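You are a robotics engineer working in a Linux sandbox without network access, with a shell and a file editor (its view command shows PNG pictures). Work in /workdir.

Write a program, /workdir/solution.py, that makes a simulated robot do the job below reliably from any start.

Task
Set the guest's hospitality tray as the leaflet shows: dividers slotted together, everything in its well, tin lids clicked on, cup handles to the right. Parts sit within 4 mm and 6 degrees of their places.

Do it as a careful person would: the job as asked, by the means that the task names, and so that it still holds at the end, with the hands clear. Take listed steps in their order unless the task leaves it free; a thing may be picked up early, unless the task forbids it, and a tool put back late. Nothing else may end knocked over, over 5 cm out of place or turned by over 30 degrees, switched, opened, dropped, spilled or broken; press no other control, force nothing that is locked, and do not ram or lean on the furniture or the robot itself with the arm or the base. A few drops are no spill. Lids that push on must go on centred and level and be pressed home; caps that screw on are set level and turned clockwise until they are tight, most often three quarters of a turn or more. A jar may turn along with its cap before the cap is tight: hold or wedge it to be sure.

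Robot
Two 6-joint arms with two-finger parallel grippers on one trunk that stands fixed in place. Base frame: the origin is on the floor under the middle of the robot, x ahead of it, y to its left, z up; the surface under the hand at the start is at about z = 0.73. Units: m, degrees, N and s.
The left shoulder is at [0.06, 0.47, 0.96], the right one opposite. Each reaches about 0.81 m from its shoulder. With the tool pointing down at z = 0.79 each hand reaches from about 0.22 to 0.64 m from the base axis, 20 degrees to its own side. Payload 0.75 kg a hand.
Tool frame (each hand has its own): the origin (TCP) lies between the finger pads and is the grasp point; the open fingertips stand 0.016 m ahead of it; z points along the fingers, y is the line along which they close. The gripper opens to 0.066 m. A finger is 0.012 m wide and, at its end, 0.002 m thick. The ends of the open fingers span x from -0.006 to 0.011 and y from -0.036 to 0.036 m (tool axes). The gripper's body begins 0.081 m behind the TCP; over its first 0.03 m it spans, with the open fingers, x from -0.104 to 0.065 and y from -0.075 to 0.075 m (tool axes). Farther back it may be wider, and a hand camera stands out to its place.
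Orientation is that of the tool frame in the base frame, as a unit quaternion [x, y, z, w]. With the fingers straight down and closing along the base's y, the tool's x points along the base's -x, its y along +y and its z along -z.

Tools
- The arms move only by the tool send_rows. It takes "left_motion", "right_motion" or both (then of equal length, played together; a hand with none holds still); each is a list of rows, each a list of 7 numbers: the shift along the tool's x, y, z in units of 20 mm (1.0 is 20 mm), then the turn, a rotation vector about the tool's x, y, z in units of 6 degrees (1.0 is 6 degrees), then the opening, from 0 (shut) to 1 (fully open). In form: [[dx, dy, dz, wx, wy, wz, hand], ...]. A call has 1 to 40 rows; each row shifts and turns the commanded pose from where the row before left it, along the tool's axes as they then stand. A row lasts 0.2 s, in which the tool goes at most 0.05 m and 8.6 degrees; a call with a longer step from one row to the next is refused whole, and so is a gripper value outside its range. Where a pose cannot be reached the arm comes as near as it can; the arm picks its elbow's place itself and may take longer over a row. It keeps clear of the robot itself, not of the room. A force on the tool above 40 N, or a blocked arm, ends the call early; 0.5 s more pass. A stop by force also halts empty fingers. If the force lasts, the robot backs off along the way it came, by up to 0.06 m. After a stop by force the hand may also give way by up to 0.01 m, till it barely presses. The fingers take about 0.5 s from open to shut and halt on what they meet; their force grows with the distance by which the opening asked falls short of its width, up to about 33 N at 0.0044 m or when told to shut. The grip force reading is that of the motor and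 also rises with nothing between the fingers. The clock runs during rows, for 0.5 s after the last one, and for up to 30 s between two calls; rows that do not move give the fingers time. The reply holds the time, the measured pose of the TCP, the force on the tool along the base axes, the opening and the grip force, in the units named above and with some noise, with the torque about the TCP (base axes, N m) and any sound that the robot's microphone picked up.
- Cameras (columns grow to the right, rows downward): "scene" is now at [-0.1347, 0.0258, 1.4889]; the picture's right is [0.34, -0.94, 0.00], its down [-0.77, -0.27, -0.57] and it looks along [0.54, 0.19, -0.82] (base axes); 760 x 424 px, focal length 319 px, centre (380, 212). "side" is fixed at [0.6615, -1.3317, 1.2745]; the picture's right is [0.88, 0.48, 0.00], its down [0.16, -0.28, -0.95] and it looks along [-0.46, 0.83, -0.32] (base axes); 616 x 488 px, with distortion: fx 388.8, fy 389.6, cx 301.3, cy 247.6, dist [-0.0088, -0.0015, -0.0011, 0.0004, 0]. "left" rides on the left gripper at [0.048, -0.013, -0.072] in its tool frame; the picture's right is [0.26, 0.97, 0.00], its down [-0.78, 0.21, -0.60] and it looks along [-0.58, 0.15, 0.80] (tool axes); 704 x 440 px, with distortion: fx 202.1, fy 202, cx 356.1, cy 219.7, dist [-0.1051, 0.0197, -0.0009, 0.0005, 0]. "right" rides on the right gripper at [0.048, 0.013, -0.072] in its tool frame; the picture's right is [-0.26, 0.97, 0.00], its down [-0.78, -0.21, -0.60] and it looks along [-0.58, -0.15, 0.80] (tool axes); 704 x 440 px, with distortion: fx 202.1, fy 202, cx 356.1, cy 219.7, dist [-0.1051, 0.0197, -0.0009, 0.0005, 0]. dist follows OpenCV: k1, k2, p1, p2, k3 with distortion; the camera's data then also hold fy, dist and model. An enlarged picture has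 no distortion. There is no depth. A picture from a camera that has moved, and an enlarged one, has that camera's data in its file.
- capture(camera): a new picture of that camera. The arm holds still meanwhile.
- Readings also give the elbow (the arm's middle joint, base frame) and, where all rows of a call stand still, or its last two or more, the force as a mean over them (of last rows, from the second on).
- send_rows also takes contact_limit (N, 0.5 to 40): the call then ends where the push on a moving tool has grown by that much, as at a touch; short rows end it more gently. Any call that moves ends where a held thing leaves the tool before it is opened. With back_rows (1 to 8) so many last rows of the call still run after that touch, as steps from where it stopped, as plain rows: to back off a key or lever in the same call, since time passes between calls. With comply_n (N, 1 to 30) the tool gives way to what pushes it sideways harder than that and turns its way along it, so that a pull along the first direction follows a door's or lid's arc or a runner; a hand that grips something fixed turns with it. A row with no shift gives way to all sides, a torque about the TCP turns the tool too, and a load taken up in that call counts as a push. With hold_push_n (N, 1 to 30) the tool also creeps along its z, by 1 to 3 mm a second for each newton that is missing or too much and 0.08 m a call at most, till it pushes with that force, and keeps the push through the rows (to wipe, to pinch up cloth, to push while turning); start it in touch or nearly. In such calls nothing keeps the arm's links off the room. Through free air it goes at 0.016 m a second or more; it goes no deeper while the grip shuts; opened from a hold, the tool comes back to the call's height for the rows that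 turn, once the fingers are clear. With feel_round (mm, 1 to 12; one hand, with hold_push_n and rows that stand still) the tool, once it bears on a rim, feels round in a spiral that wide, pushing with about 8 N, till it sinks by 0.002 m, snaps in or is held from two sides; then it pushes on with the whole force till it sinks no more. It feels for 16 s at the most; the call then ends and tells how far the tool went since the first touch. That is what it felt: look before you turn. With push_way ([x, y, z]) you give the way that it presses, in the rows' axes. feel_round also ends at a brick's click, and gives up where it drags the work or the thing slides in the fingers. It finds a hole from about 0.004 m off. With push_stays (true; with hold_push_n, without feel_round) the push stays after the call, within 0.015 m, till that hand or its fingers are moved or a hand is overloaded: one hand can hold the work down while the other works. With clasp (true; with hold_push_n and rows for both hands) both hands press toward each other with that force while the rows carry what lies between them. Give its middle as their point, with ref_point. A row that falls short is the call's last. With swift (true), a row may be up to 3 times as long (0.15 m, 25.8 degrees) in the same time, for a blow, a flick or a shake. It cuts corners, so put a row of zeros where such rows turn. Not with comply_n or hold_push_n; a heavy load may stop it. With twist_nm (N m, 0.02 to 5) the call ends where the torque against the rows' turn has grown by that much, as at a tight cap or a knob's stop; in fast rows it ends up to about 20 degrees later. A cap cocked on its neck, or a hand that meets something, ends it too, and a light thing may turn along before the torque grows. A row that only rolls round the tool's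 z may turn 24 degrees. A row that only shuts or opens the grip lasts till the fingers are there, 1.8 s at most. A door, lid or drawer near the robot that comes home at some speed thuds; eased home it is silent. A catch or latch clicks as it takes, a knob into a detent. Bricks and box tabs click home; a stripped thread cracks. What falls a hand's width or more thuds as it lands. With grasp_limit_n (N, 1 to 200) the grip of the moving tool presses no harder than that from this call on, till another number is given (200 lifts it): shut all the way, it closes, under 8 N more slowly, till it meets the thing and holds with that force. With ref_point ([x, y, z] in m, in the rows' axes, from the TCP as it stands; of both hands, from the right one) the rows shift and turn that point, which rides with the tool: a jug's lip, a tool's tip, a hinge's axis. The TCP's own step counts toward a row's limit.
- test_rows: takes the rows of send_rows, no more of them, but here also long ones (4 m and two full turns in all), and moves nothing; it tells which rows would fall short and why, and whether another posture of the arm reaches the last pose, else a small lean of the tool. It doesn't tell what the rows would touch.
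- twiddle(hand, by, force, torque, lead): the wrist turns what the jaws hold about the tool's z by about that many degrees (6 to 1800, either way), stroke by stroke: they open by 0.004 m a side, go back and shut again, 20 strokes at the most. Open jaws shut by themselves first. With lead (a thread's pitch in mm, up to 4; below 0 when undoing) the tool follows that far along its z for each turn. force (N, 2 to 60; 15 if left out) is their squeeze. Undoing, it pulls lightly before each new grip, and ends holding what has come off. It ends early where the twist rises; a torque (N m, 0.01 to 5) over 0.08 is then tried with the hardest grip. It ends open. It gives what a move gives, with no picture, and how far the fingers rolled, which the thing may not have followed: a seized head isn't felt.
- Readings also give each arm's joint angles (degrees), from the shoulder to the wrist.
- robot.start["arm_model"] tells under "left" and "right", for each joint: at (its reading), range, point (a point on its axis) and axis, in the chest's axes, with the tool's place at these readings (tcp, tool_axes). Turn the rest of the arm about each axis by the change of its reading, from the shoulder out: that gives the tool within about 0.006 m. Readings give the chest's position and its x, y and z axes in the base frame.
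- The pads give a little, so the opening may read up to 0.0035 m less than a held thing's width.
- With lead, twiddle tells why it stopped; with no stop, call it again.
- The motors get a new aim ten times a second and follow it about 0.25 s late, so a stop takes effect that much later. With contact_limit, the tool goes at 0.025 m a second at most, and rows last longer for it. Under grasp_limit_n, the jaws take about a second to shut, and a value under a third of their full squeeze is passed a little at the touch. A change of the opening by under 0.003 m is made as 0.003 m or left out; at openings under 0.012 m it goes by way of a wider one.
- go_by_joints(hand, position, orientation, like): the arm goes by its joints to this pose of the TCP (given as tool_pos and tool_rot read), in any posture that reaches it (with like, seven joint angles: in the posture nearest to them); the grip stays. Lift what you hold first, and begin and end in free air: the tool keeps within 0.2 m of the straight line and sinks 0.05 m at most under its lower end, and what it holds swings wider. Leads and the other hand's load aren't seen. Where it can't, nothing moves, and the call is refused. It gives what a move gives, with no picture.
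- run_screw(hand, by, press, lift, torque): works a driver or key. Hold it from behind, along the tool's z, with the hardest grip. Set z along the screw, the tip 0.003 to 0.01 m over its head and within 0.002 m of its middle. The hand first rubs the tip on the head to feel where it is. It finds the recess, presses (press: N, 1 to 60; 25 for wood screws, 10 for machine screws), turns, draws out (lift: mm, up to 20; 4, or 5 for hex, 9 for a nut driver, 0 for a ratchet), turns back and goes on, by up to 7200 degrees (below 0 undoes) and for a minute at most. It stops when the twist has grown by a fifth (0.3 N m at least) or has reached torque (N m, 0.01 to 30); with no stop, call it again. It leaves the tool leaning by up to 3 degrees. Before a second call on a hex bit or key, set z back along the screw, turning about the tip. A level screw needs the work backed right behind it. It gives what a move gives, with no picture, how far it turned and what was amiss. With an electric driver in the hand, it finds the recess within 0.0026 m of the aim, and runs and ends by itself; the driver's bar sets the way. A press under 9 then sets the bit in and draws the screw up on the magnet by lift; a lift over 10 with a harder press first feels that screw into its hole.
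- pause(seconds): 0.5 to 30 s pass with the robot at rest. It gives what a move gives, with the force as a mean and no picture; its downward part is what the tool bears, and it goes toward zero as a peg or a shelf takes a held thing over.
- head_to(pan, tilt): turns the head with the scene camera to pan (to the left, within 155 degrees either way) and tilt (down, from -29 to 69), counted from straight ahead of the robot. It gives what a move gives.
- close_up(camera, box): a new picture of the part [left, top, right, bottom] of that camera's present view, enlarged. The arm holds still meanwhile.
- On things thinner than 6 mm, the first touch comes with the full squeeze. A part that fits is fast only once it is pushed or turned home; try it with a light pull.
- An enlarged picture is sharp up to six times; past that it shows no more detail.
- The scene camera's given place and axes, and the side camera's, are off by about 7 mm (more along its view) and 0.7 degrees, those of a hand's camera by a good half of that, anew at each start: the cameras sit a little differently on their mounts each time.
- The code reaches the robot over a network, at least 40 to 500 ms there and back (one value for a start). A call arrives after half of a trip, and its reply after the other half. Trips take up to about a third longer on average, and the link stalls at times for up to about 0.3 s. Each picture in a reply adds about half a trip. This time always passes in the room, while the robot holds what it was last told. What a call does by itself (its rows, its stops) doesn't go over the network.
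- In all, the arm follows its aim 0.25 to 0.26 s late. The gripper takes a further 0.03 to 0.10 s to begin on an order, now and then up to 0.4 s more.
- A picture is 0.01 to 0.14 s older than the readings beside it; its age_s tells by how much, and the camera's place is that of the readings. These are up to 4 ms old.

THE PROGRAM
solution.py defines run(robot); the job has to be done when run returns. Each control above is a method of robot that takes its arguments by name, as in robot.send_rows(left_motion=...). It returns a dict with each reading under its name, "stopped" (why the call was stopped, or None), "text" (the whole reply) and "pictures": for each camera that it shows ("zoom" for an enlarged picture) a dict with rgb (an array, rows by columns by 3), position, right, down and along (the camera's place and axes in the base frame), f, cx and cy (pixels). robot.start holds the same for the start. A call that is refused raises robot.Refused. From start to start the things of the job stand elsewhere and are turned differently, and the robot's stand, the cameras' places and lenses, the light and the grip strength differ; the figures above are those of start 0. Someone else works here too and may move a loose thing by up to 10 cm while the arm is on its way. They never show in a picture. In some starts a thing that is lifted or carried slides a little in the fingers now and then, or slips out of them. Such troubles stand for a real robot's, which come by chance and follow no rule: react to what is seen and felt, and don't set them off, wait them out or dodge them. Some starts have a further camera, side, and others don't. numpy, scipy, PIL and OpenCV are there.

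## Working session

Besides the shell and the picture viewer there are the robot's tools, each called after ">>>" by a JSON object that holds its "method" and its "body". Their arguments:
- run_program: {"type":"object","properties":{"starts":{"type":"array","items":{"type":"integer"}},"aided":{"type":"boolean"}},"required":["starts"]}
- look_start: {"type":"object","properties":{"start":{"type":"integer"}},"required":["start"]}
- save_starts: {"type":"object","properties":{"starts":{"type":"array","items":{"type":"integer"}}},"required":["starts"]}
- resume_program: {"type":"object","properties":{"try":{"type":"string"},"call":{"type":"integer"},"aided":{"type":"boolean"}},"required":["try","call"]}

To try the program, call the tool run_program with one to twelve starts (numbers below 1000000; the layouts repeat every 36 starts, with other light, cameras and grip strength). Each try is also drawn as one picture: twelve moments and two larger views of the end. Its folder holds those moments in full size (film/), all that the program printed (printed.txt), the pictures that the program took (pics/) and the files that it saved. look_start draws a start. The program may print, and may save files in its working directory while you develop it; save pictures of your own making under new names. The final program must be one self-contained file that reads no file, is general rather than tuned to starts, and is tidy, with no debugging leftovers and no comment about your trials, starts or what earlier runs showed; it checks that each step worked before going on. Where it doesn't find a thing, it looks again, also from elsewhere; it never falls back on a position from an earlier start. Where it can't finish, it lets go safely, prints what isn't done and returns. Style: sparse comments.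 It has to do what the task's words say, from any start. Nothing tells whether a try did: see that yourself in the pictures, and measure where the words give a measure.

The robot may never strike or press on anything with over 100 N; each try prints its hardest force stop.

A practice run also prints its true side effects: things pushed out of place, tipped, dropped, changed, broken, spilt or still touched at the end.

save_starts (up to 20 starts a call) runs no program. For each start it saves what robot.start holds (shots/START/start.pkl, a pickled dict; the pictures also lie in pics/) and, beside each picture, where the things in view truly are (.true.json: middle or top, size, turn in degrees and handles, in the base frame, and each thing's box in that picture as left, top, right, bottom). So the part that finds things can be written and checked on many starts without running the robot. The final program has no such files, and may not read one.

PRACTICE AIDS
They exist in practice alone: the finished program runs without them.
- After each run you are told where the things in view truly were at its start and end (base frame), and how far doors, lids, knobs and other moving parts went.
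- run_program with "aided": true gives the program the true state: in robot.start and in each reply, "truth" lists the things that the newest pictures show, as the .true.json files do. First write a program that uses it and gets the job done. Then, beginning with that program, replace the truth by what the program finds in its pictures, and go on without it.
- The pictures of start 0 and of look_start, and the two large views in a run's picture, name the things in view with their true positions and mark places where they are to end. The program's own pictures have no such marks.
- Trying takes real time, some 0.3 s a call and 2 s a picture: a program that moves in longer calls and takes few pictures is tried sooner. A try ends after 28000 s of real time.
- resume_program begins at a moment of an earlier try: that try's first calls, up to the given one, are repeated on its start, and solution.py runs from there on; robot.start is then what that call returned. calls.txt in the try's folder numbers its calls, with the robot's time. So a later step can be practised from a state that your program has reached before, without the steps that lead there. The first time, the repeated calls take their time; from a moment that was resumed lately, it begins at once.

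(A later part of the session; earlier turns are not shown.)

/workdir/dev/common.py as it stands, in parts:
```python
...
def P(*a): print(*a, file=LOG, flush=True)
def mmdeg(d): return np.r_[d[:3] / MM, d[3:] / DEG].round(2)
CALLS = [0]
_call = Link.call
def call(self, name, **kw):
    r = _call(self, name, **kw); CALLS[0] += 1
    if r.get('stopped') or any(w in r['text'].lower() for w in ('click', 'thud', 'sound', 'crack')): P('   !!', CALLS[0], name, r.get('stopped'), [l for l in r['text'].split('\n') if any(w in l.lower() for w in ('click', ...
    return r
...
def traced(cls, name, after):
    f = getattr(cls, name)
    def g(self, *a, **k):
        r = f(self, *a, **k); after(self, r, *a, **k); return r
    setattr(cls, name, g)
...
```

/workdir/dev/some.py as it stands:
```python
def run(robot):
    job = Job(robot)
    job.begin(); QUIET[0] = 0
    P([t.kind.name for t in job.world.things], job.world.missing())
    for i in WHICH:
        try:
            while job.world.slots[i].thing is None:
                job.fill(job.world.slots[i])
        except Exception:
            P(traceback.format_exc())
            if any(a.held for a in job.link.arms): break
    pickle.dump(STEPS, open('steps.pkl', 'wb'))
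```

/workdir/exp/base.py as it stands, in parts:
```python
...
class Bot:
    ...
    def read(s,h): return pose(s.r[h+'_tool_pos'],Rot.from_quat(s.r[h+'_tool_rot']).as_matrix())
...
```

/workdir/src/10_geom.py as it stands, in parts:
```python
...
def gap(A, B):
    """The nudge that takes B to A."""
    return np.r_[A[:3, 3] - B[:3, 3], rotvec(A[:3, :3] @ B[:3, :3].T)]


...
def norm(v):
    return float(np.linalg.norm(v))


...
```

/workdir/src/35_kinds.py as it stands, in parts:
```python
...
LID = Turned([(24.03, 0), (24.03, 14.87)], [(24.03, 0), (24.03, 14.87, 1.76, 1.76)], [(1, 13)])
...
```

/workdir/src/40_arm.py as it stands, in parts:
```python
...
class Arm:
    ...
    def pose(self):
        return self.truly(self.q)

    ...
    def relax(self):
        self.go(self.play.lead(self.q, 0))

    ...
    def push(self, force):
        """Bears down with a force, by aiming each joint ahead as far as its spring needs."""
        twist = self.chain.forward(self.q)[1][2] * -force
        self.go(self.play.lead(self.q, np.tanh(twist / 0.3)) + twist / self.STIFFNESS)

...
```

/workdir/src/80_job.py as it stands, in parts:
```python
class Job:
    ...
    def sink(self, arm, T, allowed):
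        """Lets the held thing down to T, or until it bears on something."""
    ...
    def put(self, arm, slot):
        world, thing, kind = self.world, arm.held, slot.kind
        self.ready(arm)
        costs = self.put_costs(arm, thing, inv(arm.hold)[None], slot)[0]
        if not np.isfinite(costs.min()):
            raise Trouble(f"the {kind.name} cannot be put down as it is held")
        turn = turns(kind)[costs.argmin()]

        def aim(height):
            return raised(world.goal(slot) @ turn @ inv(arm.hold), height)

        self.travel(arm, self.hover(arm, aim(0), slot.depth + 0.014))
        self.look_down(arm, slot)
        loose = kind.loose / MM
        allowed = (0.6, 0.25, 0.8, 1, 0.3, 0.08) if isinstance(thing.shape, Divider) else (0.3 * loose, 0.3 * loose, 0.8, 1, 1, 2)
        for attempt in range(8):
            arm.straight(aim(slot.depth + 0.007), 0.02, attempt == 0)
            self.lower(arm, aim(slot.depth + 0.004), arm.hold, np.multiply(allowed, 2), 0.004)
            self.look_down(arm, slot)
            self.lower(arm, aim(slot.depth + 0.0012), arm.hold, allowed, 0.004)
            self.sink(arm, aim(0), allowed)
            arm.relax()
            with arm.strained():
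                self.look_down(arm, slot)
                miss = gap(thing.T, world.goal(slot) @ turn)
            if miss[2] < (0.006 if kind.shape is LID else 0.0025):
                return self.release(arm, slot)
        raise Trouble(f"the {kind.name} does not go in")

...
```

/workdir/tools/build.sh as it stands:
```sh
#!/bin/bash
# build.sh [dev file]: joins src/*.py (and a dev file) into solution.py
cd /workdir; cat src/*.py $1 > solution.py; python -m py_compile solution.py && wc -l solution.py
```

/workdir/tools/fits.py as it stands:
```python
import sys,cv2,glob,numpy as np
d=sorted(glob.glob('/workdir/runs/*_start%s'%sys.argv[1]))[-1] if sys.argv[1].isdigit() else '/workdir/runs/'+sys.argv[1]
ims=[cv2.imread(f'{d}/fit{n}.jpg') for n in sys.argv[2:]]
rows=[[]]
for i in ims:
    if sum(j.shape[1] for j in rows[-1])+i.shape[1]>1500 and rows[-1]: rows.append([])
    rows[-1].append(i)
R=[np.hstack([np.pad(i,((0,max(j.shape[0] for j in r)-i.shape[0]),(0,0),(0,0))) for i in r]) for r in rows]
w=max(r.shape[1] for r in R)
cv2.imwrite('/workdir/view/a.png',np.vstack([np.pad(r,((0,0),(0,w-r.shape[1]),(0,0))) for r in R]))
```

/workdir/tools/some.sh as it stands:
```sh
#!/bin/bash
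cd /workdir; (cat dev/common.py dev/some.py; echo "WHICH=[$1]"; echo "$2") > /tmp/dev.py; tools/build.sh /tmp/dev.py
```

>>> {"method": "run_program", "body": {"starts": [9]}}

```text
start 9: the program ran to its end; ended at 178 s after 141 calls; force stops 0; side effects: none; picture: runs/019_start9/film.png
truly, at the start (base frame, m): hospitality tray middle [0.352, -0.043, 0.743], turned -91.0 degrees; long divider middle [0.523, -0.04, 0.751], turned -85.0 degrees; short divider middle [0.363, -0.257, 0.751], turned 0.0 degrees; strong coffee capsule middle [0.323, -0.324, 0.744], turned 48.0 degrees; strong coffee capsule middle [0.315, -0.427, 0.744], turned 104.0 degrees; mild coffee capsule middle [0.698, -0.316, 0.744], turned 174.0 degrees; mild coffee capsule middle [0.58, -0.278, 0.744], turned 13.0 degrees; milk portion middle [0.606, -0.439, 0.743], turned 122.0 degrees; milk portion middle [0.654, -0.247, 0.743], turned 121.0 degrees; green tea tin middle [0.52, -0.392, 0.76], turned -86.0 degrees; breakfast tea tin middle [0.486, -0.318, 0.76], turned -79.0 degrees; sugar bowl middle [0.646, 0.352, 0.753], turned -106.0 degrees; sugar bowl lid middle [0.528, 0.444, 0.744], turned -52.0 degrees; saucer middle [0.284, 0.263, 0.74], turned -83.0 degrees; coffee cup middle [0.43, 0.196, 0.758], turned -2.0 degrees; saucer middle [0.293, 0.412, 0.74], turned 64.0 degrees
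truly, at the end (base frame, m): hospitality tray middle [0.352, -0.043, 0.743], turned -91.0 degrees; long divider middle [0.366, -0.042, 0.755], turned -91.0 degrees; short divider middle [0.35, -0.125, 0.755], turned -1.0 degrees; strong coffee capsule middle [0.323, -0.324, 0.744], turned 48.0 degrees; strong coffee capsule middle [0.315, -0.427, 0.744], turned 104.0 degrees; mild coffee capsule middle [0.698, -0.316, 0.744], turned 174.0 degrees; mild coffee capsule middle [0.58, -0.278, 0.744], turned 13.0 degrees; milk portion middle [0.606, -0.439, 0.743], turned 122.0 degrees; milk portion middle [0.654, -0.247, 0.743], turned 121.0 degrees; green tea tin middle [0.52, -0.392, 0.76], turned -86.0 degrees; breakfast tea tin middle [0.486, -0.318, 0.76], turned -79.0 degrees; sugar bowl middle [0.646, 0.352, 0.753], turned -106.0 degrees; sugar bowl lid middle [0.528, 0.444, 0.744], turned -52.0 degrees; saucer middle [0.284, 0.263, 0.74], turned -83.0 degrees; coffee cup middle [0.43, 0.196, 0.758], turned -2.0 degrees; saucer middle [0.293, 0.412, 0.74], turned 64.0 degrees
```

```bash
cd /workdir; cat > tools/out.sh <<'E'
#!/bin/bash
# out.sh START : prints newest log
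cat $(ls -d /workdir/runs/*_start$1 | tail -1)/out.txt | sed 's/  */ /g; s/\[ /[/g; s/ \]/]/g' | cut -c1-200
E
chmod +x tools/out.sh; tools/out.sh 9 | tail -n +19
```

```text
 fit25 c25 tray m0.89 n759 rms0.43 d [-0.62 0.48 -1.74 0.05 0.31 0.01] sd [0.52 0.35 0.49]
 step c28 dq [-0.01 1.41 -0.22 -0.39 -1.21 0.22] miss [-0.01 0.2 -0.45 0.17 0.05 -0.04] xyz [1.17 1.4 0.29] F [-4.5 -3.3 2.3] 
 travel c28 right [502.85 -116.85 774.3] err [1.17 1.46 0.19 0.25 -0.03 -0.04]
 fit26 c30 Divider m0.79 n257 rms0.33 d [-1.46 -1.89 0.31 -0.49 -0.08 -0.24] sd [1.32 0.2 0.89]
 fit27 c30 Divider m0.85 n229 rms0.36 d [-0.23 0.03 -0.04 0. -0. -0.03] sd [0.41 0.08 0.37]
PICK c30 long divider right [526.85 -36.52 734.04] grasp [59.51 0. 35.37] lean 14 q [34. 72. 35. 12. 69. -67.]
 step c33 dq [-0.1 2.12 0.1 0.44 -1.98 -0.57] miss [0.03 0.1 0.39 -0.15 0.11 -0.05] xyz [-2.06 -1.55 -3.32] F [-4.8 -3.3 2.9] 
 travel c33 right [531.63 -95.55 804.65] err [-2.04 -1.52 -3.3 -0.45 0.4 0.13]
 fit28 c34 Divider m0.92 n242 rms0.29 d [1.33 1.27 0.31 0.17 -0.09 0.28] sd [0.27 0.64 1.22]
 step c36 dq [-0.07 1.57 -0.95 0.39 -1.28 -0.59] miss [-0.02 0.21 -0.53 -0.2 0.39 0.21] xyz [0.8 -0.37 0.44] F [-14.4 -10. 2.4] 
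 straight c36 err [0.82 -0.33 0.44 -0.18 0. -0.09] F [-14.4 -10. 2.4] w 16.6
 fit29 c37 Divider m0.87 n176 rms0.40 d [-0.17 -0.41 -0.57 -0.04 0.04 0.] sd [0.25 0.61 1.13]
 step c38 dq [0. 0.54 0. 0.17 -0.24 -0.25] miss [-0.01 -0.25 0.1 -0.14 -0.58 0.2] xyz [2.34 0.72 2.19] F [-3.8 -3. 2.1] 
 step c39 dq [0. 0.74 0. 0.23 0. -0.35] miss [0.02 -0.28 0.04 -0.04 -0.08 -0.06] xyz [0.82 0.58 2.78] F [0.3 -0.7 2.4] 
 step c40 dq [0. 0.79 0. 0. -0.43 0.] miss [-0.03 0.22 -0.05 0.1 0.2 -0.07] xyz [-1. -0.54 -1.97] F [-6.5 -3.9 3.3] 
 step c41 dq [0. 0.35 0. 0. -0.65 -0.12] miss [0.03 0.07 -0.04 -0.13 0.27 0.15] xyz [-0.88 -0.58 -0.66] F [-8.2 -5.9 2.9] 
 step c42 dq [0. 0. 0. 0.09 -0.31 -0.11] miss [0. 0.03 -0.04 0.03 -0.11 -0.07] xyz [0.36 0.34 -0.08] F [-4.1 -2.5 -0.4] 
 step c43 dq [0. 0. 0. 0. 0.12 0.] miss [-0.01 -0.05 0.09 -0. -0.19 -0.01] xyz [0.4 0.13 0.12] F [4.8 3.7 -1.6] 
 lower c43 err [0.38 0.36 -0.5 -0.14 0.16 0.09]
 grip c45 w 2.9 f 33.4
 step c47 dq [0. -1.12 -0.13 -0.11 1.22 0.29] miss [-0.03 -0.04 0.08 0.02 -0.28 -0.27] xyz [0.75 0.18 0.16] F [4. 2.7 -4.8] 
 step c48 dq [0.03 -1. -0.38 -0.12 1.58 0.57] miss [-0. -0.05 0.35 0. -0.43 -0.1] xyz [0.14 -0.09 -1.22] F [4.8 4.1 -5.4] 
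 straight c48 err [0.14 -0.09 -1.22 0.05 -0.13 0.01] F [4.8 4.1 -5.4] w 2.9
 fit30 c49 divider m0.79 n111 rms0.27 d [0.13 0.34 0.02 0.12 -0.19 -0.05] sd [0.49 0.93 1.7]
 HELD [-0.32 -0.16 0.06 0.21 -0.11 0.] w 2.9
PUT c49 long divider [0. 14.3 7.55]
 step c52 dq [0.04 0.3 0.6 0.51 -1.7 -0.75] miss [0. 0.02 0.08 0.07 -0.03 0.04] xyz [-0.43 -0.19 -0.55] F [2.6 2. 3.6] 
 travel c52 right [370.31 -98.5 805.45] err [-0.42 -0.17 -0.55 -0.02 0.09 -0.07]
 fit31 c54 divider m0.85 n235 rms0.33 d [0.09 -0.19 -0.38 -0.36 0.21 -0.14] sd [0.37 0.71 1.59]
 fit32 c54 tray m0.89 n1445 rms0.42 d [0.18 0.16 0.74 -0.12 -0.2 -0.21] sd [0.16 0.13 0.2]
 look_down c54 True thing-goal [-0.35 -0.56 30.72] tilt 0.6 w 2.9
 step c55 dq [0.11 0.45 0.54 0.1 -1.52 -0.24] miss [-0.01 0.06 -0.06 0. 0.04 -0.07] xyz [0. 0.02 -0.26] F [2.6 1.6 3.7] 
 straight c55 err [0.01 0.03 -0.25 -0.02 0.01 0.06] F [2.6 1.6 3.7] w 2.9
 step c56 dq [0. 0.32 0. 0. -0.24 0.] miss [0.05 -0.07 0.14 -0.01 -0.11 -0.06] xyz [-0.56 -0.09 -0.04] F [-2.7 -0.6 3.7] 
 lower c56 err [-0.52 -0.31 -0. -0.11 0. 0.11]
 fit33 c58 divider m0.83 n230 rms0.28 d [0.09 -0.09 -0.06 -0.12 0.06 -0.07] sd [0.35 0.68 1.59]
 fit34 c58 tray m0.93 n1404 rms0.40 d [-0.45 -0.18 -0.07 -0.01 -0.02 0.06] sd [0.15 0.12 0.16]
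 look_down c58 True thing-goal [0.03 -0.24 22.46] tilt 0.2 w 2.9
 step c59 dq [0. 0.37 0. 0.21 -0.37 -0.23] miss [-0.01 0.04 -0.03 -0.21 0.1 0.2] xyz [0.13 -0.66 -0.52] F [-2.1 -2.9 2.5] 
 step c60 dq [0. 0. 0. 0.14 0. -0.13] miss [-0. 0.03 0.02 0.07 -0.08 -0.05] xyz [0.02 0.15 -0.21] F [3.7 3.4 -0.8] 
 lower c60 err [-0.11 -0.06 -0.57 -0.22 0.18 -0.02]
 step c62 dq [0. 0.33 0. 0. -0.3 -0.09] miss [-0.01 -0.08 0. 0.1 -0.06 -0.11] xyz [0.31 0.5 0.92] F [-2.1 -1.4 2.8] touch
 step c63 dq [0. 0.32 0. 0. -0.14 0.] miss [-0.01 -0.1 0.05 0.04 -0.11 -0.09] xyz [0.28 0.29 0.78] F [-1.7 -1. 2.8] touch
 step c64 dq [0. 0.31 0. 0. -0.15 0.] miss [-0.02 -0.1 0. 0.08 -0.05 -0.1] xyz [0.37 0.45 1.02] F [-1.6 -1.7 4.5] touch
 step c65 dq [0. 0.31 0. 0. -0.12 0.] miss [0.01 -0.01 -0.05 0.09 -0.11 -0.1] xyz [0.45 0.79 0.61] F [-1.5 -1.9 4.2] touch
 step c66 dq [0. 0.24 0. 0. 0. 0.] miss [0. 0.05 0.03 -0.08 0.02 0.02] xyz [-0.25 -0.48 -0.72] F [-3.4 -4. 2.7] touch
 step c67 dq [0. 0.38 0. 0.33 -0.54 -0.25] miss [-0.01 -0.05 0.07 0.15 0.08 -0.19] xyz [-0.76 -0.13 0.18] F [-2.2 -2. 2.7] touch
 step c68 dq [0. 0.36 0. 0. -0.48 0.] miss [0.01 0.02 -0.08 0.1 0.16 -0.1] xyz [-0.44 0.33 0.23] F [-1.2 -1.6 2.9] touch
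 step c69 dq [0. 0.36 0. 0. -0.39 0.] miss [-0.01 -0.05 0.02 0.12 0.06 -0.18] xyz [-0.39 0.1 0.41] F [-2.3 -3.2 2.2] touch
 step c70 dq [0. 0.37 0. 0. -0.4 0.] miss [-0.01 -0.12 -0.02 0.08 0.15 -0.1] xyz [-0.16 0.24 1.17] F [-2.7 -1. 5.1] touch
 step c71 dq [0. 0.36 0. 0. -0.32 0.] miss [-0.02 -0.23 -0.05 0.09 0.17 -0.1] xyz [0.26 0.59 2.28] F [-2.9 -2.8 6.7] touch
 sink c71 err [0.27 0.98 -1.29 -0.05 0.24 0.09] F [-2.9 -2.8 6.7]
 fit35 c74 divider m0.86 n234 rms0.35 d [0.07 -0.17 -0.32 -0.49 0.03 -0.06] sd [0.35 0.64 1.55]
 fit36 c74 tray m0.88 n1136 rms0.33 d [-0.19 0.14 -0.6 -0.01 -0.06 0.11] sd [0.15 0.1 0.16]
 look_down c74 True thing-goal [0.59 0.69 -1.13] tilt 0.6 w 2.9
 grip c75 w 9.6 f 0.0
 step c77 dq [0. -1.85 -0.13 -0.61 1.91 0.79] miss [-0.01 0.18 0.04 -0.11 0.22 -0.1] xyz [-1.03 -1.31 -1.83] F [-0.8 -0.6 -5.1] 
 step c78 dq [0.01 -1.95 -0.31 -0.45 1.76 0.85] miss [0.01 -0.07 0.02 -0.16 -0.08 0.25] xyz [0.43 -0.07 0.45] F [0.6 -0.5 -4.9] 
 straight c78 err [0.4 -0.06 0.46 -0.01 -0.13 -0.16] F [0.6 -0.5 -4.9] w 9.6
 fit37 c79 tray m0.98 n782 rms0.39 d [-0.02 0.02 -0.83 0.03 -0.04 0.02] sd [0.17 0.14 0.17]
 fit38 c80 divider m0.77 n139 rms0.34 d [-0.07 -0.07 -0.1 0.06 -0.56 0.07] sd [0.27 0.6 0.93]
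 PLACED long divider [-0.64 0.52 -1.22 0.23 -0.44 -0.05] tilt 0.5 t 105
 step c82 dq [-0.04 2.07 0.09 0.06 -2.06 -0.] miss [-0.12 -0.03 -0.02 0.3 -0.07 0.01] xyz [0.43 0.18 0.27] F [1.6 2. 3.7] 
 travel c82 right [379.8 -277.99 781.93] err [0.41 0.15 -0.08 0.22 -0.04 -0.36]
 fit39 c84 Divider m0.91 n246 rms0.36 d [-0.38 -0.07 0.18 0.54 -0.11 0.12] sd [0.13 0.5 0.57]
 fit40 c84 Divider m0.86 n62 rms0.26 d [0.03 0.14 0.21 -0. -0.01 -0.] sd [0.1 0.34 0.5]
PICK c84 short divider right [368.11 -252.47 734.03] grasp [47.78 0. 34.91] lean 2 q [30. 44. 91. 1. 49. 27.]
 step c87 dq [0.04 0.7 -0.17 0. -0.56 0.46] miss [0.09 -0.05 0.11 0.02 -0.17 0.17] xyz [-0.37 0.57 -0.12] F [-6.3 -4.7 2.6] 
 travel c87 right [415.91 -252.63 802.76] err [-0.39 0.55 -0.13 0.06 -0.09 -0.1]
 fit41 c88 Divider m0.88 n214 rms0.42 d [-0.52 -0.4 -0.2 -0.12 0.04 0.03] sd [0.32 0.34 0.64]
 step c90 dq [-0.05 1.77 0.26 -0.08 -1.82 -0.17] miss [-0.13 -0.09 0.16 0.16 -0.09 -0.05] xyz [-0.2 -0.67 0.06] F [2.3 1.8 2.4] 
 straight c90 err [-0.2 -0.7 0.05 0.11 0.04 -0.18] F [2.3 1.8 2.4] w 16.6
 fit42 c91 Divider m0.75 n197 rms0.44 d [0.02 -0.07 -0.25 -0.05 0.04 0.04] sd [0.28 0.3 0.65]
 step c92 dq [0. 0.91 0. 0.18 -0.94 -0.35] miss [0.01 -0.03 0.06 -0.2 0.1 -0.02] xyz [-0.32 -0.78 0.01] F [-2.7 -1.9 3.4] 
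 step c93 dq [0. 0.91 0. 0.22 -1.01 0.] miss [-0.04 0.13 -0.03 -0.03 0.09 0.18] xyz [-0.31 -0.57 -0.81] F [-2.7 -1.8 2.9] 
 step c94 dq [0. 0.8 0. 0.16 -0.91 -0.34] miss [0.05 0.06 -0. -0.06 0.11 0.32] xyz [-0.63 -0.11 -0.39] F [-3.8 -3.2 3.9] 
 lower c94 err [-0.65 -0.15 -0.39 0.16 0.27 -0.25]
 grip c96 w 2.9 f 32.6
 step c98 dq [0. -1.57 -0.1 -0.06 1.67 0.08] miss [0.02 0.01 0.06 -0.04 -0.16 -0.09] xyz [0.14 -0.05 -0.41] F [0.1 0.2 -5.6] 
 step c99 dq [-0.02 -1.53 -0.25 -0.01 1.87 0.17] miss [0.03 0.02 0.17 0. -0.11 -0.15] xyz [-0.91 -0.42 -0.76] F [-0.7 -0.6 -5.9] 
 straight c99 err [-0.92 -0.42 -0.77 -0.04 0.07 0.18] F [-0.7 -0.6 -5.9] w 2.9
 fit43 c100 divider m0.71 n155 rms0.32 d [1.05 -0.03 0.07 0.08 -0.05 -0.02] sd [0.29 0.18 1.31]
 HELD [-1.05 -0.03 -0.11 -0.08 -0.05 0.01] w 2.9
PUT c100 short divider [82.05 0. 7.55]
 step c102 dq [0.22 1.14 0.36 -0.14 -1.32 0.15] miss [0.03 -0.03 0.07 -0.03 -0.16 0.2] xyz [0.14 0.41 -0.13] F [1.6 2. 2.3] 
 travel c102 right [402.14 -121.21 820.22] err [0.07 0.23 -0.07 0.05 -0.11 -0.15]
 fit44 c104 divider m0.78 n236 rms0.30 d [0.2 -0.09 -0.42 -0.08 -0.51 0.05] sd [0.3 0.16 1.01]
 fit45 c104 tray m0.88 n1365 rms0.40 d [-0.02 -0.13 0.84 0.03 0.05 0.05] sd [0.13 0.15 0.19]
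 look_down c104 True thing-goal [0.24 0.46 46.63] tilt 0.7 w 2.9
 step c106 dq [-0.25 0.85 -0.22 0.55 -0.17 -0.67] miss [0.1 0.13 -0.09 -0.04 -0.12 0.17] xyz [-0.01 0.95 -0.82] F [-9.4 -7.8 1.8] 
 straight c106 err [-0. 0.94 -0.77 0.02 -0.08 -0.05] F [-9.4 -7.8 1.8] w 2.9
 step c107 dq [0. 0.25 0. -0.13 0. 0.] miss [-0.06 -0.14 -0.01 -0.09 -0.04 -0.03] xyz [1.06 -0.1 1.06] F [-0.4 -1. 1.9] 
 lower c107 err [0.83 -0.11 1.25 -0.16 -0.18 0.03]
 fit46 c109 divider m0.75 n226 rms0.30 d [0.11 -0.1 -0.12 -0.09 -0.3 0.05] sd [0.34 0.15 0.94]
 fit47 c109 tray m0.91 n1362 rms0.38 d [-0.06 -0.05 -0.02 0.01 0.01 0.08] sd [0.12 0.14 0.16]
 look_down c109 True thing-goal [0.89 -0.15 39.15] tilt 0.6 w 2.9
 step c110 dq [0. 0.23 0. 0.25 0. -0.11] miss [0.01 0.01 0.03 -0.05 -0. 0.13] xyz [-0.08 -0.17 -0.2] F [-2.3 -1.6 2.2] 
 step c111 dq [0. 0.24 0. 0. -0.27 -0.1] miss [0.01 0.16 -0.04 0. 0.3 0.11] xyz [-1.16 -0.86 -0.86] F [-6.8 -7.1 1.5] 
 step c113 dq [0. -0.13 0. 0. -0.24 -0.09] miss [-0.01 0.14 0.03 0.03 -0.16 0.08] xyz [-0.03 0.1 -1.3] F [4.9 4.5 -4.2] 
 step c114 dq [0. -0.15 0. 0. 0.12 -0.11] miss [0.02 -0.1 0.01 -0. -0.04 -0.2] xyz [0.18 0.19 0.67] F [8.5 8.8 -3.7] 
 step c116 dq [0. 0.11 0. 0. 0. 0.22] miss [-0.02 -0.11 -0.02 0. 0.12 0.09] xyz [0.1 -0.01 1.05] F [-0.7 -0.1 3.] 
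 step c117 dq [0. 0. 0. 0. 0. -0.1] miss [-0.01 0.05 -0.02 0.1 0.21 0.02] xyz [-0.84 -0.3 -0.06] F [-3.7 -3.3 -2.4] 
 lower c117 err [-1.1 -0.27 0.75 -0.38 0.07 -0.07]
 step c119 dq [0. 0.33 0. -0.13 -0.5 0.] miss [0.02 0.01 0.01 0.06 0.2 0.02] xyz [-0.94 -0.35 0.04] F [-4.8 -3.7 6.] touch
 step c120 dq [0. 0.34 0. 0. -0.44 0.] miss [-0.01 -0.11 0.04 -0.21 -0.27 0.15] xyz [1.49 0.23 0.41] F [-0.4 -1.8 3.] touch
 step c121 dq [0. 0.32 0. 0.19 0. -0.21] miss [0. -0.07 -0.04 0.01 -0.02 0.22] xyz [0.41 0.61 0.72] F [0.5 -0.1 1.9] touch
 step c122 dq [0. 0.35 0. 0. -0.16 -0.23] miss [0.01 0.17 -0.03 0.02 0.17 0.12] xyz [-0.89 -0.57 -1.1] F [-6.7 -4.5 2.2] touch
 step c123 dq [0. 0.35 0. 0. -0.55 -0.14] miss [-0. 0.05 0. 0.02 0.06 0.02] xyz [-0.33 -0.23 -0.38] F [-3. -3.6 3.2] touch
 step c124 dq [0. 0.35 0. 0. -0.4 0.] miss [-0. -0. -0.01 0.03 -0.03 0.04] xyz [0.09 0.25 0.06] F [-2.4 -3. 2.8] touch
 step c125 dq [0. 0.34 0. -0.14 -0.33 0.] miss [-0.02 -0.1 0.05 -0.06 -0.27 -0.02] xyz [1.07 0.46 0.34] F [-0.8 0.1 3.1] touch
 step c126 dq [0. 0.33 0. 0.1 0. 0.] miss [0.02 -0.09 -0.03 0.12 -0.04 -0.05] xyz [0.06 0.93 0.86] F [-0.4 -0.1 2.8] touch
 step c127 dq [0. 0.35 0. -0.12 -0.16 0.] miss [0.01 -0.08 0.03 0.16 -0.03 -0.01] xyz [-0.28 0.62 0.57] F [-2.3 -2.4 3.5] touch
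 step c128 dq [0. 0.35 0. -0.16 -0.27 0.] miss [-0.03 -0.01 -0.03 0.15 -0.09 -0.01] xyz [0.26 0.74 0.23] F [-1.5 -2. 3.6] touch
 step c129 dq [0. 0.35 0. -0.13 -0.19 0.] miss [0. -0.09 -0. 0.13 -0.11 -0.] xyz [0.29 0.97 0.74] F [-2.2 -1.3 4.] touch
 step c130 dq [0. 0.33 0. 0. 0. -0.09] miss [-0.07 -0.15 0.04 0.11 -0.05 -0.45] xyz [0.52 0. 1.11] F [-0.1 -0.9 3.] touch
 step c131 dq [0. 0.37 0. 0. -0.28 0.31] miss [-0.01 0.06 -0. 0.06 0.05 -0.12] xyz [-0.43 -0.22 -0.4] F [-3.1 -3.1 2.9] touch
 step c132 dq [0. 0.38 0. 0. -0.45 0.] miss [-0.01 -0.28 -0.02 -0. 0.21 0.05] xyz [0.29 0.25 2.47] F [-3.3 -4.6 8.] touch
 sink c132 err [0.1 0.35 0.19 -0.43 0.27 0.03] F [-3.3 -4.6 8.]
 fit48 c135 divider m0.93 n187 rms0.33 d [0.11 -0.17 -0.06 -0.31 -0.21 -0.04] sd [0.66 0.17 0.87]
 fit49 c135 tray m0.94 n958 rms0.36 d [0.17 0.13 -0.24 0.1 0.05 -0.08] sd [0.12 0.13 0.16]
 look_down c135 True thing-goal [-0.12 -0.21 0.46] tilt 0.9 w 2.9
 grip c136 w 9.6 f 0.1
 step c138 dq [0. -1.62 -0.19 -0.04 1.82 0.09] miss [0. 0.27 -0.17 0.04 0.35 -0.06] xyz [-0.86 -0.6 -1.46] F [-0.9 -1.6 -5.4] 
 step c139 dq [-0. -1.81 -0.17 -0.08 1.53 0.16] miss [-0. -0.17 -0.14 0.02 0.25 0.25] xyz [0.25 0.35 2.07] F [4.8 3.7 -3.5] 
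 straight c139 err [0.25 0.33 2.1 0.04 -0.02 -0.25] F [4.8 3.7 -3.5] w 9.6
 fit50 c140 tray m0.90 n808 rms0.43 d [-1.3 0.04 -1.33 -0.09 0.06 0.03] sd [0.12 0.17 0.17]
 fit51 c141 divider m0.98 n180 rms0.21 d [-0. -0.14 -0.15 -0.12 -0.25 -0.17] sd [0.86 0.14 0.94]
 PLACED short divider [0.33 -0.11 0.32 0.18 -1.03 -0.09] tilt 1.0 t 177
```

```bash
cd /workdir; python - <<'E'
p='src/80_job.py'; s=open(p).read()
s=s.replace("""            self.sink(arm, aim(0), allowed)
            arm.relax()
""","""            self.sink(arm, aim(0), allowed)
            if kind.shape is LID and arm.pose[2, 3] - aim(0)[2, 3] < 0.006:
                for force in (8, 13, 18, 24, 30):
                    arm.push(force)
            arm.relax()
""")
open(p,'w').write(s)
p='dev/common.py'; s=open(p).read()
s=s.replace("""    r = _call(self, name, **kw); CALLS[0] += 1
""","""    q0 = [a.pose for a in self.arms]
    r = _call(self, name, **kw); CALLS[0] += 1
    if name in ('capture', 'close_up'):
        for a, T in zip(self.arms, q0):
            if norm(gap(a.pose, T)[:3]) > 0.00035: P('     drift', a.name, mmdeg(gap(a.pose, T)))
""")
s+="""traced(Arm, 'push', lambda arm, r, f: P('    push c%d %d' % (CALLS[0], f), 'at', (arm.pose @ (arm.hold if arm.held else np.eye(4)))[:3, 3] * 1000, 'F', arm.force))
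"""
open(p,'w').write(s)
E
tools/some.sh "8,10,11,13,14,16,18" "VERBOSE[0]=0"
```

```text
1896 solution.py
```

>>> {"method": "run_program", "body": {"starts": [9]}}

```text
start 9: the program ran to its end; ended at 258 s after 183 calls; force stops 1, the hardest at 40 N; side effects: welcome tin1 is still touched; welcome lid1 is still touched; picture: runs/020_start9/film.png
truly, at the start (base frame, m): hospitality tray middle [0.352, -0.043, 0.743], turned -91.0 degrees; long divider middle [0.523, -0.04, 0.751], turned -85.0 degrees; short divider middle [0.363, -0.257, 0.751], turned 0.0 degrees; strong coffee capsule middle [0.323, -0.324, 0.744], turned 48.0 degrees; strong coffee capsule middle [0.315, -0.427, 0.744], turned 104.0 degrees; mild coffee capsule middle [0.698, -0.316, 0.744], turned 174.0 degrees; mild coffee capsule middle [0.58, -0.278, 0.744], turned 13.0 degrees; milk portion middle [0.606, -0.439, 0.743], turned 122.0 degrees; milk portion middle [0.654, -0.247, 0.743], turned 121.0 degrees; green tea tin middle [0.52, -0.392, 0.76], turned -86.0 degrees; breakfast tea tin middle [0.486, -0.318, 0.76], turned -79.0 degrees; sugar bowl middle [0.646, 0.352, 0.753], turned -106.0 degrees; sugar bowl lid middle [0.528, 0.444, 0.744], turned -52.0 degrees; saucer middle [0.284, 0.263, 0.74], turned -83.0 degrees; coffee cup middle [0.43, 0.196, 0.758], turned -2.0 degrees; saucer middle [0.293, 0.412, 0.74], turned 64.0 degrees
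truly, at the end (base frame, m): hospitality tray middle [0.352, -0.043, 0.743], turned -91.0 degrees; long divider middle [0.523, -0.04, 0.751], turned -85.0 degrees; short divider middle [0.363, -0.257, 0.751], turned 0.0 degrees; strong coffee capsule middle [0.323, -0.324, 0.744], turned 48.0 degrees; strong coffee capsule middle [0.315, -0.427, 0.744], turned 104.0 degrees; mild coffee capsule middle [0.698, -0.316, 0.744], turned 174.0 degrees; mild coffee capsule middle [0.58, -0.278, 0.744], turned 13.0 degrees; milk portion middle [0.606, -0.439, 0.743], turned 122.0 degrees; milk portion middle [0.654, -0.247, 0.743], turned 121.0 degrees; green tea tin middle [0.411, -0.031, 0.768], turned -17.0 degrees; breakfast tea tin middle [0.486, -0.318, 0.76], turned -79.0 degrees; sugar bowl middle [0.409, -0.171, 0.761], turned -176.0 degrees; sugar bowl lid middle [0.528, 0.444, 0.744], turned -52.0 degrees; saucer middle [0.284, 0.263, 0.74], turned -83.0 degrees; coffee cup middle [0.43, 0.196, 0.758], turned -2.0 degrees; saucer middle [0.293, 0.412, 0.74], turned 64.0 degrees
```

```bash
cd /workdir; tools/out.sh 9 | grep -v "straight\|travel\| fit.* m0.[789]" | tail -n +2
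```

```text
PICK c16 green tin right [526.28 -387.05 729.82] grasp [2.35 -0.86 50.] lean 0 q [10. 50. 76. -0. 54. 30.]
 lower c38 err [0.32 -0.01 -0.37 0.42 0.13 0.27]
 grip c40 w 46.8 f 22.3
 HELD [1.1 -0.41 1.48 0.43 -0.18 -0.01] w 46.8
PUT c44 green tin [-13. 59.25 7.55]
 look_down c48 True thing-goal [0.53 -2. 17.85] tilt 0.4 w 46.8
 lower c52 err [0.04 0.16 -1.65 -0.02 -0.17 0.63]
 look_down c54 True thing-goal [0.05 0. 9.33] tilt 0.1 w 46.8
 lower c61 err [-0.1 0.08 -0.02 -0.02 -0.03 0.79]
 sink c65 err [1.1 0.53 0.2 0.02 -0.21 -0.04] F [-9.8 -12.5 3.7]
 look_down c68 True thing-goal [0.58 0.48 -0.23] tilt 0.4 w 46.8
 grip c69 w 53.8 f 0.0
 PLACED green tin [-0.31 0.37 -1.04 -0.3 0.48 159.99] tilt 0.4 t 100
PICK c74 sugar bowl left [649.65 357.23 729.9] grasp [-4.01 -1.46 45.21] lean 48 q [-20. 59. 76. 80. 29. -108.]
 lower c97 err [-0.51 0.1 -0.34 -0.36 -0.58 -0.34]
 grip c99 w 54.7 f 22.4
 fit43 c103 bowl m0.64 n299 rms0.45 d [0.2 0.07 1.49 -0.22 1.45 -0.02] sd [0.11 0.15 0.05]
 HELD [-1.26 -0.02 -0.83 -0.18 1.44 0.21] w 54.7
PUT c103 sugar bowl [128. 59.25 7.55]
 fit44 c108 bowl m0.64 n426 rms0.45 d [0.02 -0. -0.04 0.01 0.02 0.] sd [0.15 0.11 0.05]
 look_down c108 True thing-goal [-1.03 0.22 19.8] tilt 0.1 w 54.7
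 lower c110 err [0.11 -0.71 0.42 -0.32 -0.08 0.14]
 fit46 c112 bowl m0.62 n403 rms0.29 d [0.92 -0.58 -0.28 -0.87 -1.03 0.11] sd [0.08 0.09 0.05]
 fit47 c112 bowl m0.63 n412 rms0.35 d [1.04 -0.65 -0.5 -0.63 -0.82 0.03] sd [0.09 0.1 0.06]
 look_down c112 True thing-goal [1.1 -0.86 9.97] tilt 1.3 w 54.7
 lower c115 err [-0.1 0.19 0.48 -0.61 -0.5 0.18]
 sink c120 err [0.13 0.17 -0.38 -0.7 -0.64 0.34] F [-4.7 13.7 6.9]
 fit49 c123 bowl m0.52 n343 rms0.46 d [-0.2 0.22 -0.01 0.38 0.28 -0.03] sd [0.21 0.25 0.06]
 fit50 c123 bowl m0.57 n384 rms0.48 d [1.18 -2. -0.27 0.1 0.21 -0.11] sd [0.21 0.3 0.07]
 look_down c123 True thing-goal [1.38 -2.11 -0.29] tilt 0.7 w 54.7
 grip c124 w 61.7 f 0.1
 PLACED sugar bowl [0.15 1.06 -0.17 0.12 -0.19 20.26] tilt 0.2 t 184
PICK c129 green lid right [408.14 -317.51 730.16] grasp [1.92 1.61 19.5] lean 0 q [23. 42. 101. -1. 40. -18.]
 lower c142 err [0.42 -0.15 -0.32 0.6 -0.52 0.21]
 grip c144 w 47.3 f 19.8
 HELD [1.04 0.09 0.43 0.14 0.88 -0.] w 47.3
PUT c149 green lid [-13. 59.25 57.45]
 fit59 c153 tin m0.62 n170 rms0.52 d [0.11 0.21 0.11 -0.16 0.12 -0.01] sd [0.11 0.13 0.32]
 look_down c153 True thing-goal [-1.02 -0.89 23.03] tilt 0.2 w 47.3
 lower c159 err [0.47 0.26 0.97 -0. -0.13 -0.13]
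 fit62 c161 tin m0.67 n216 rms0.43 d [-0.03 0.06 0.03 -0.02 0.02 -0.] sd [0.1 0.14 0.28]
 look_down c161 True thing-goal [1.63 0.89 15.42] tilt 0.4 w 47.3
 lower c170 err [0.65 0.49 2.08 0.57 -0.17 -0.91]
 push c178 5 at [416.31 -27.44 787.72] F [9.5 11.3 15.5]
 sink c179 err [-0.22 -0.06 0.21 0.35 0.08 -0.99] F [-13. -14. 7.]
 push c180 8 at [416.59 -26.65 787.37] F [3.3 5.9 16.]
 push c181 13 at [416. -27.57 784.95] F [10.1 11.6 19.]
 push c182 18 at [415.5 -28.17 783.63] F [11.8 14.1 30.6]
 !! 183 go_by_joints stopped (right hand): the force on the tool passed its limit at 40 N (the readings are from after the stop); the commanded pose is now the measured one []
Traceback (most recent call last):
 File "solution.py", line 1890, in run
 job.fill(job.world.slots[i])
 ~~~~~~~~^^^^^^^^^^^^^^^^^^^^
 File "solution.py", line 1789, in fill
 self.put(way[1], target)
 ~~~~~~~~^^^^^^^^^^^^^^^^
 File "solution.py", line 1859, in put
 P('PUT c%d' % CALLS[0], slot.kind.name, slot.seat[:3, 3] * 1000); _put(job, arm, slot)
 ~~~~^^^^^^^^^^^^^^^^
 File "solution.py", line 1749, in put
 arm.push(force)
 ~~~~~~~~^^^^^^^
 File "solution.py", line 1843, in g
 r = f(self, *a, **k); after(self, r, *a, **k); return r
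 File "solution.py", line 948, in push
 self.go(self.play.lead(self.q, np.tanh(twist / 0.3)) + twist / self.STIFFNESS)
 ~~~~~~~^^^^^^^^^^^^^^^^^^^^^^^^^^^^^^^^^^^^^^^^^^^^^^^^^^^^^^^^^^^^^^^^^^^^^^^
 File "solution.py", line 876, in go
 self.move("go_by_joints", hand=self.name, position=T[:3, 3].tolist(), like=like.tolist(),
 ~~~~~~~~~^^^^^^^^^^^^^^^^^^^^^^^^^^^^^^^^^^^^^^^^^^^^^^^^^^^^^^^^^^^^^^^^^^^^^^^^^^^^^^^^
 File "solution.py", line 855, in move
 raise Trouble(f"the {self.name} arm was stopped: {reply['stopped']}")
<run_path>.Trouble: the right arm was stopped: stopped (right hand): the force on the tool passed its limit at 40 N (the readings are from after the stop); the commanded pose is now the measured one
```

```bash
cd /workdir; ls runs/020_start9 | grep -v fit | head -20; tail -8 runs/020_start9/calls.txt | cut -c1-300; cat runs/020_start9/printed.txt | tail; python tools/fits.py 9 44 46 49 62; ls runs/020_start9/film
```

```text
calls.txt
film
film.png
out.txt
pano.pkl
pics
printed.txt
solution.py
steps.pkl
176 249.3 s go_by_joints
177 250.4 s go_by_joints
178 251.5 s go_by_joints
179 252.6 s go_by_joints
180 253.7 s go_by_joints
181 254.8 s go_by_joints
182 255.9 s go_by_joints
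183 257.3 s go_by_joints
00_0s.png
01_17s.png
02_42s.png
03_59s.png
04_78s.png
05_94s.png
06_107s.png
07_134s.png
08_160s.png
09_194s.png
10_228s.png
11_258s.png
```

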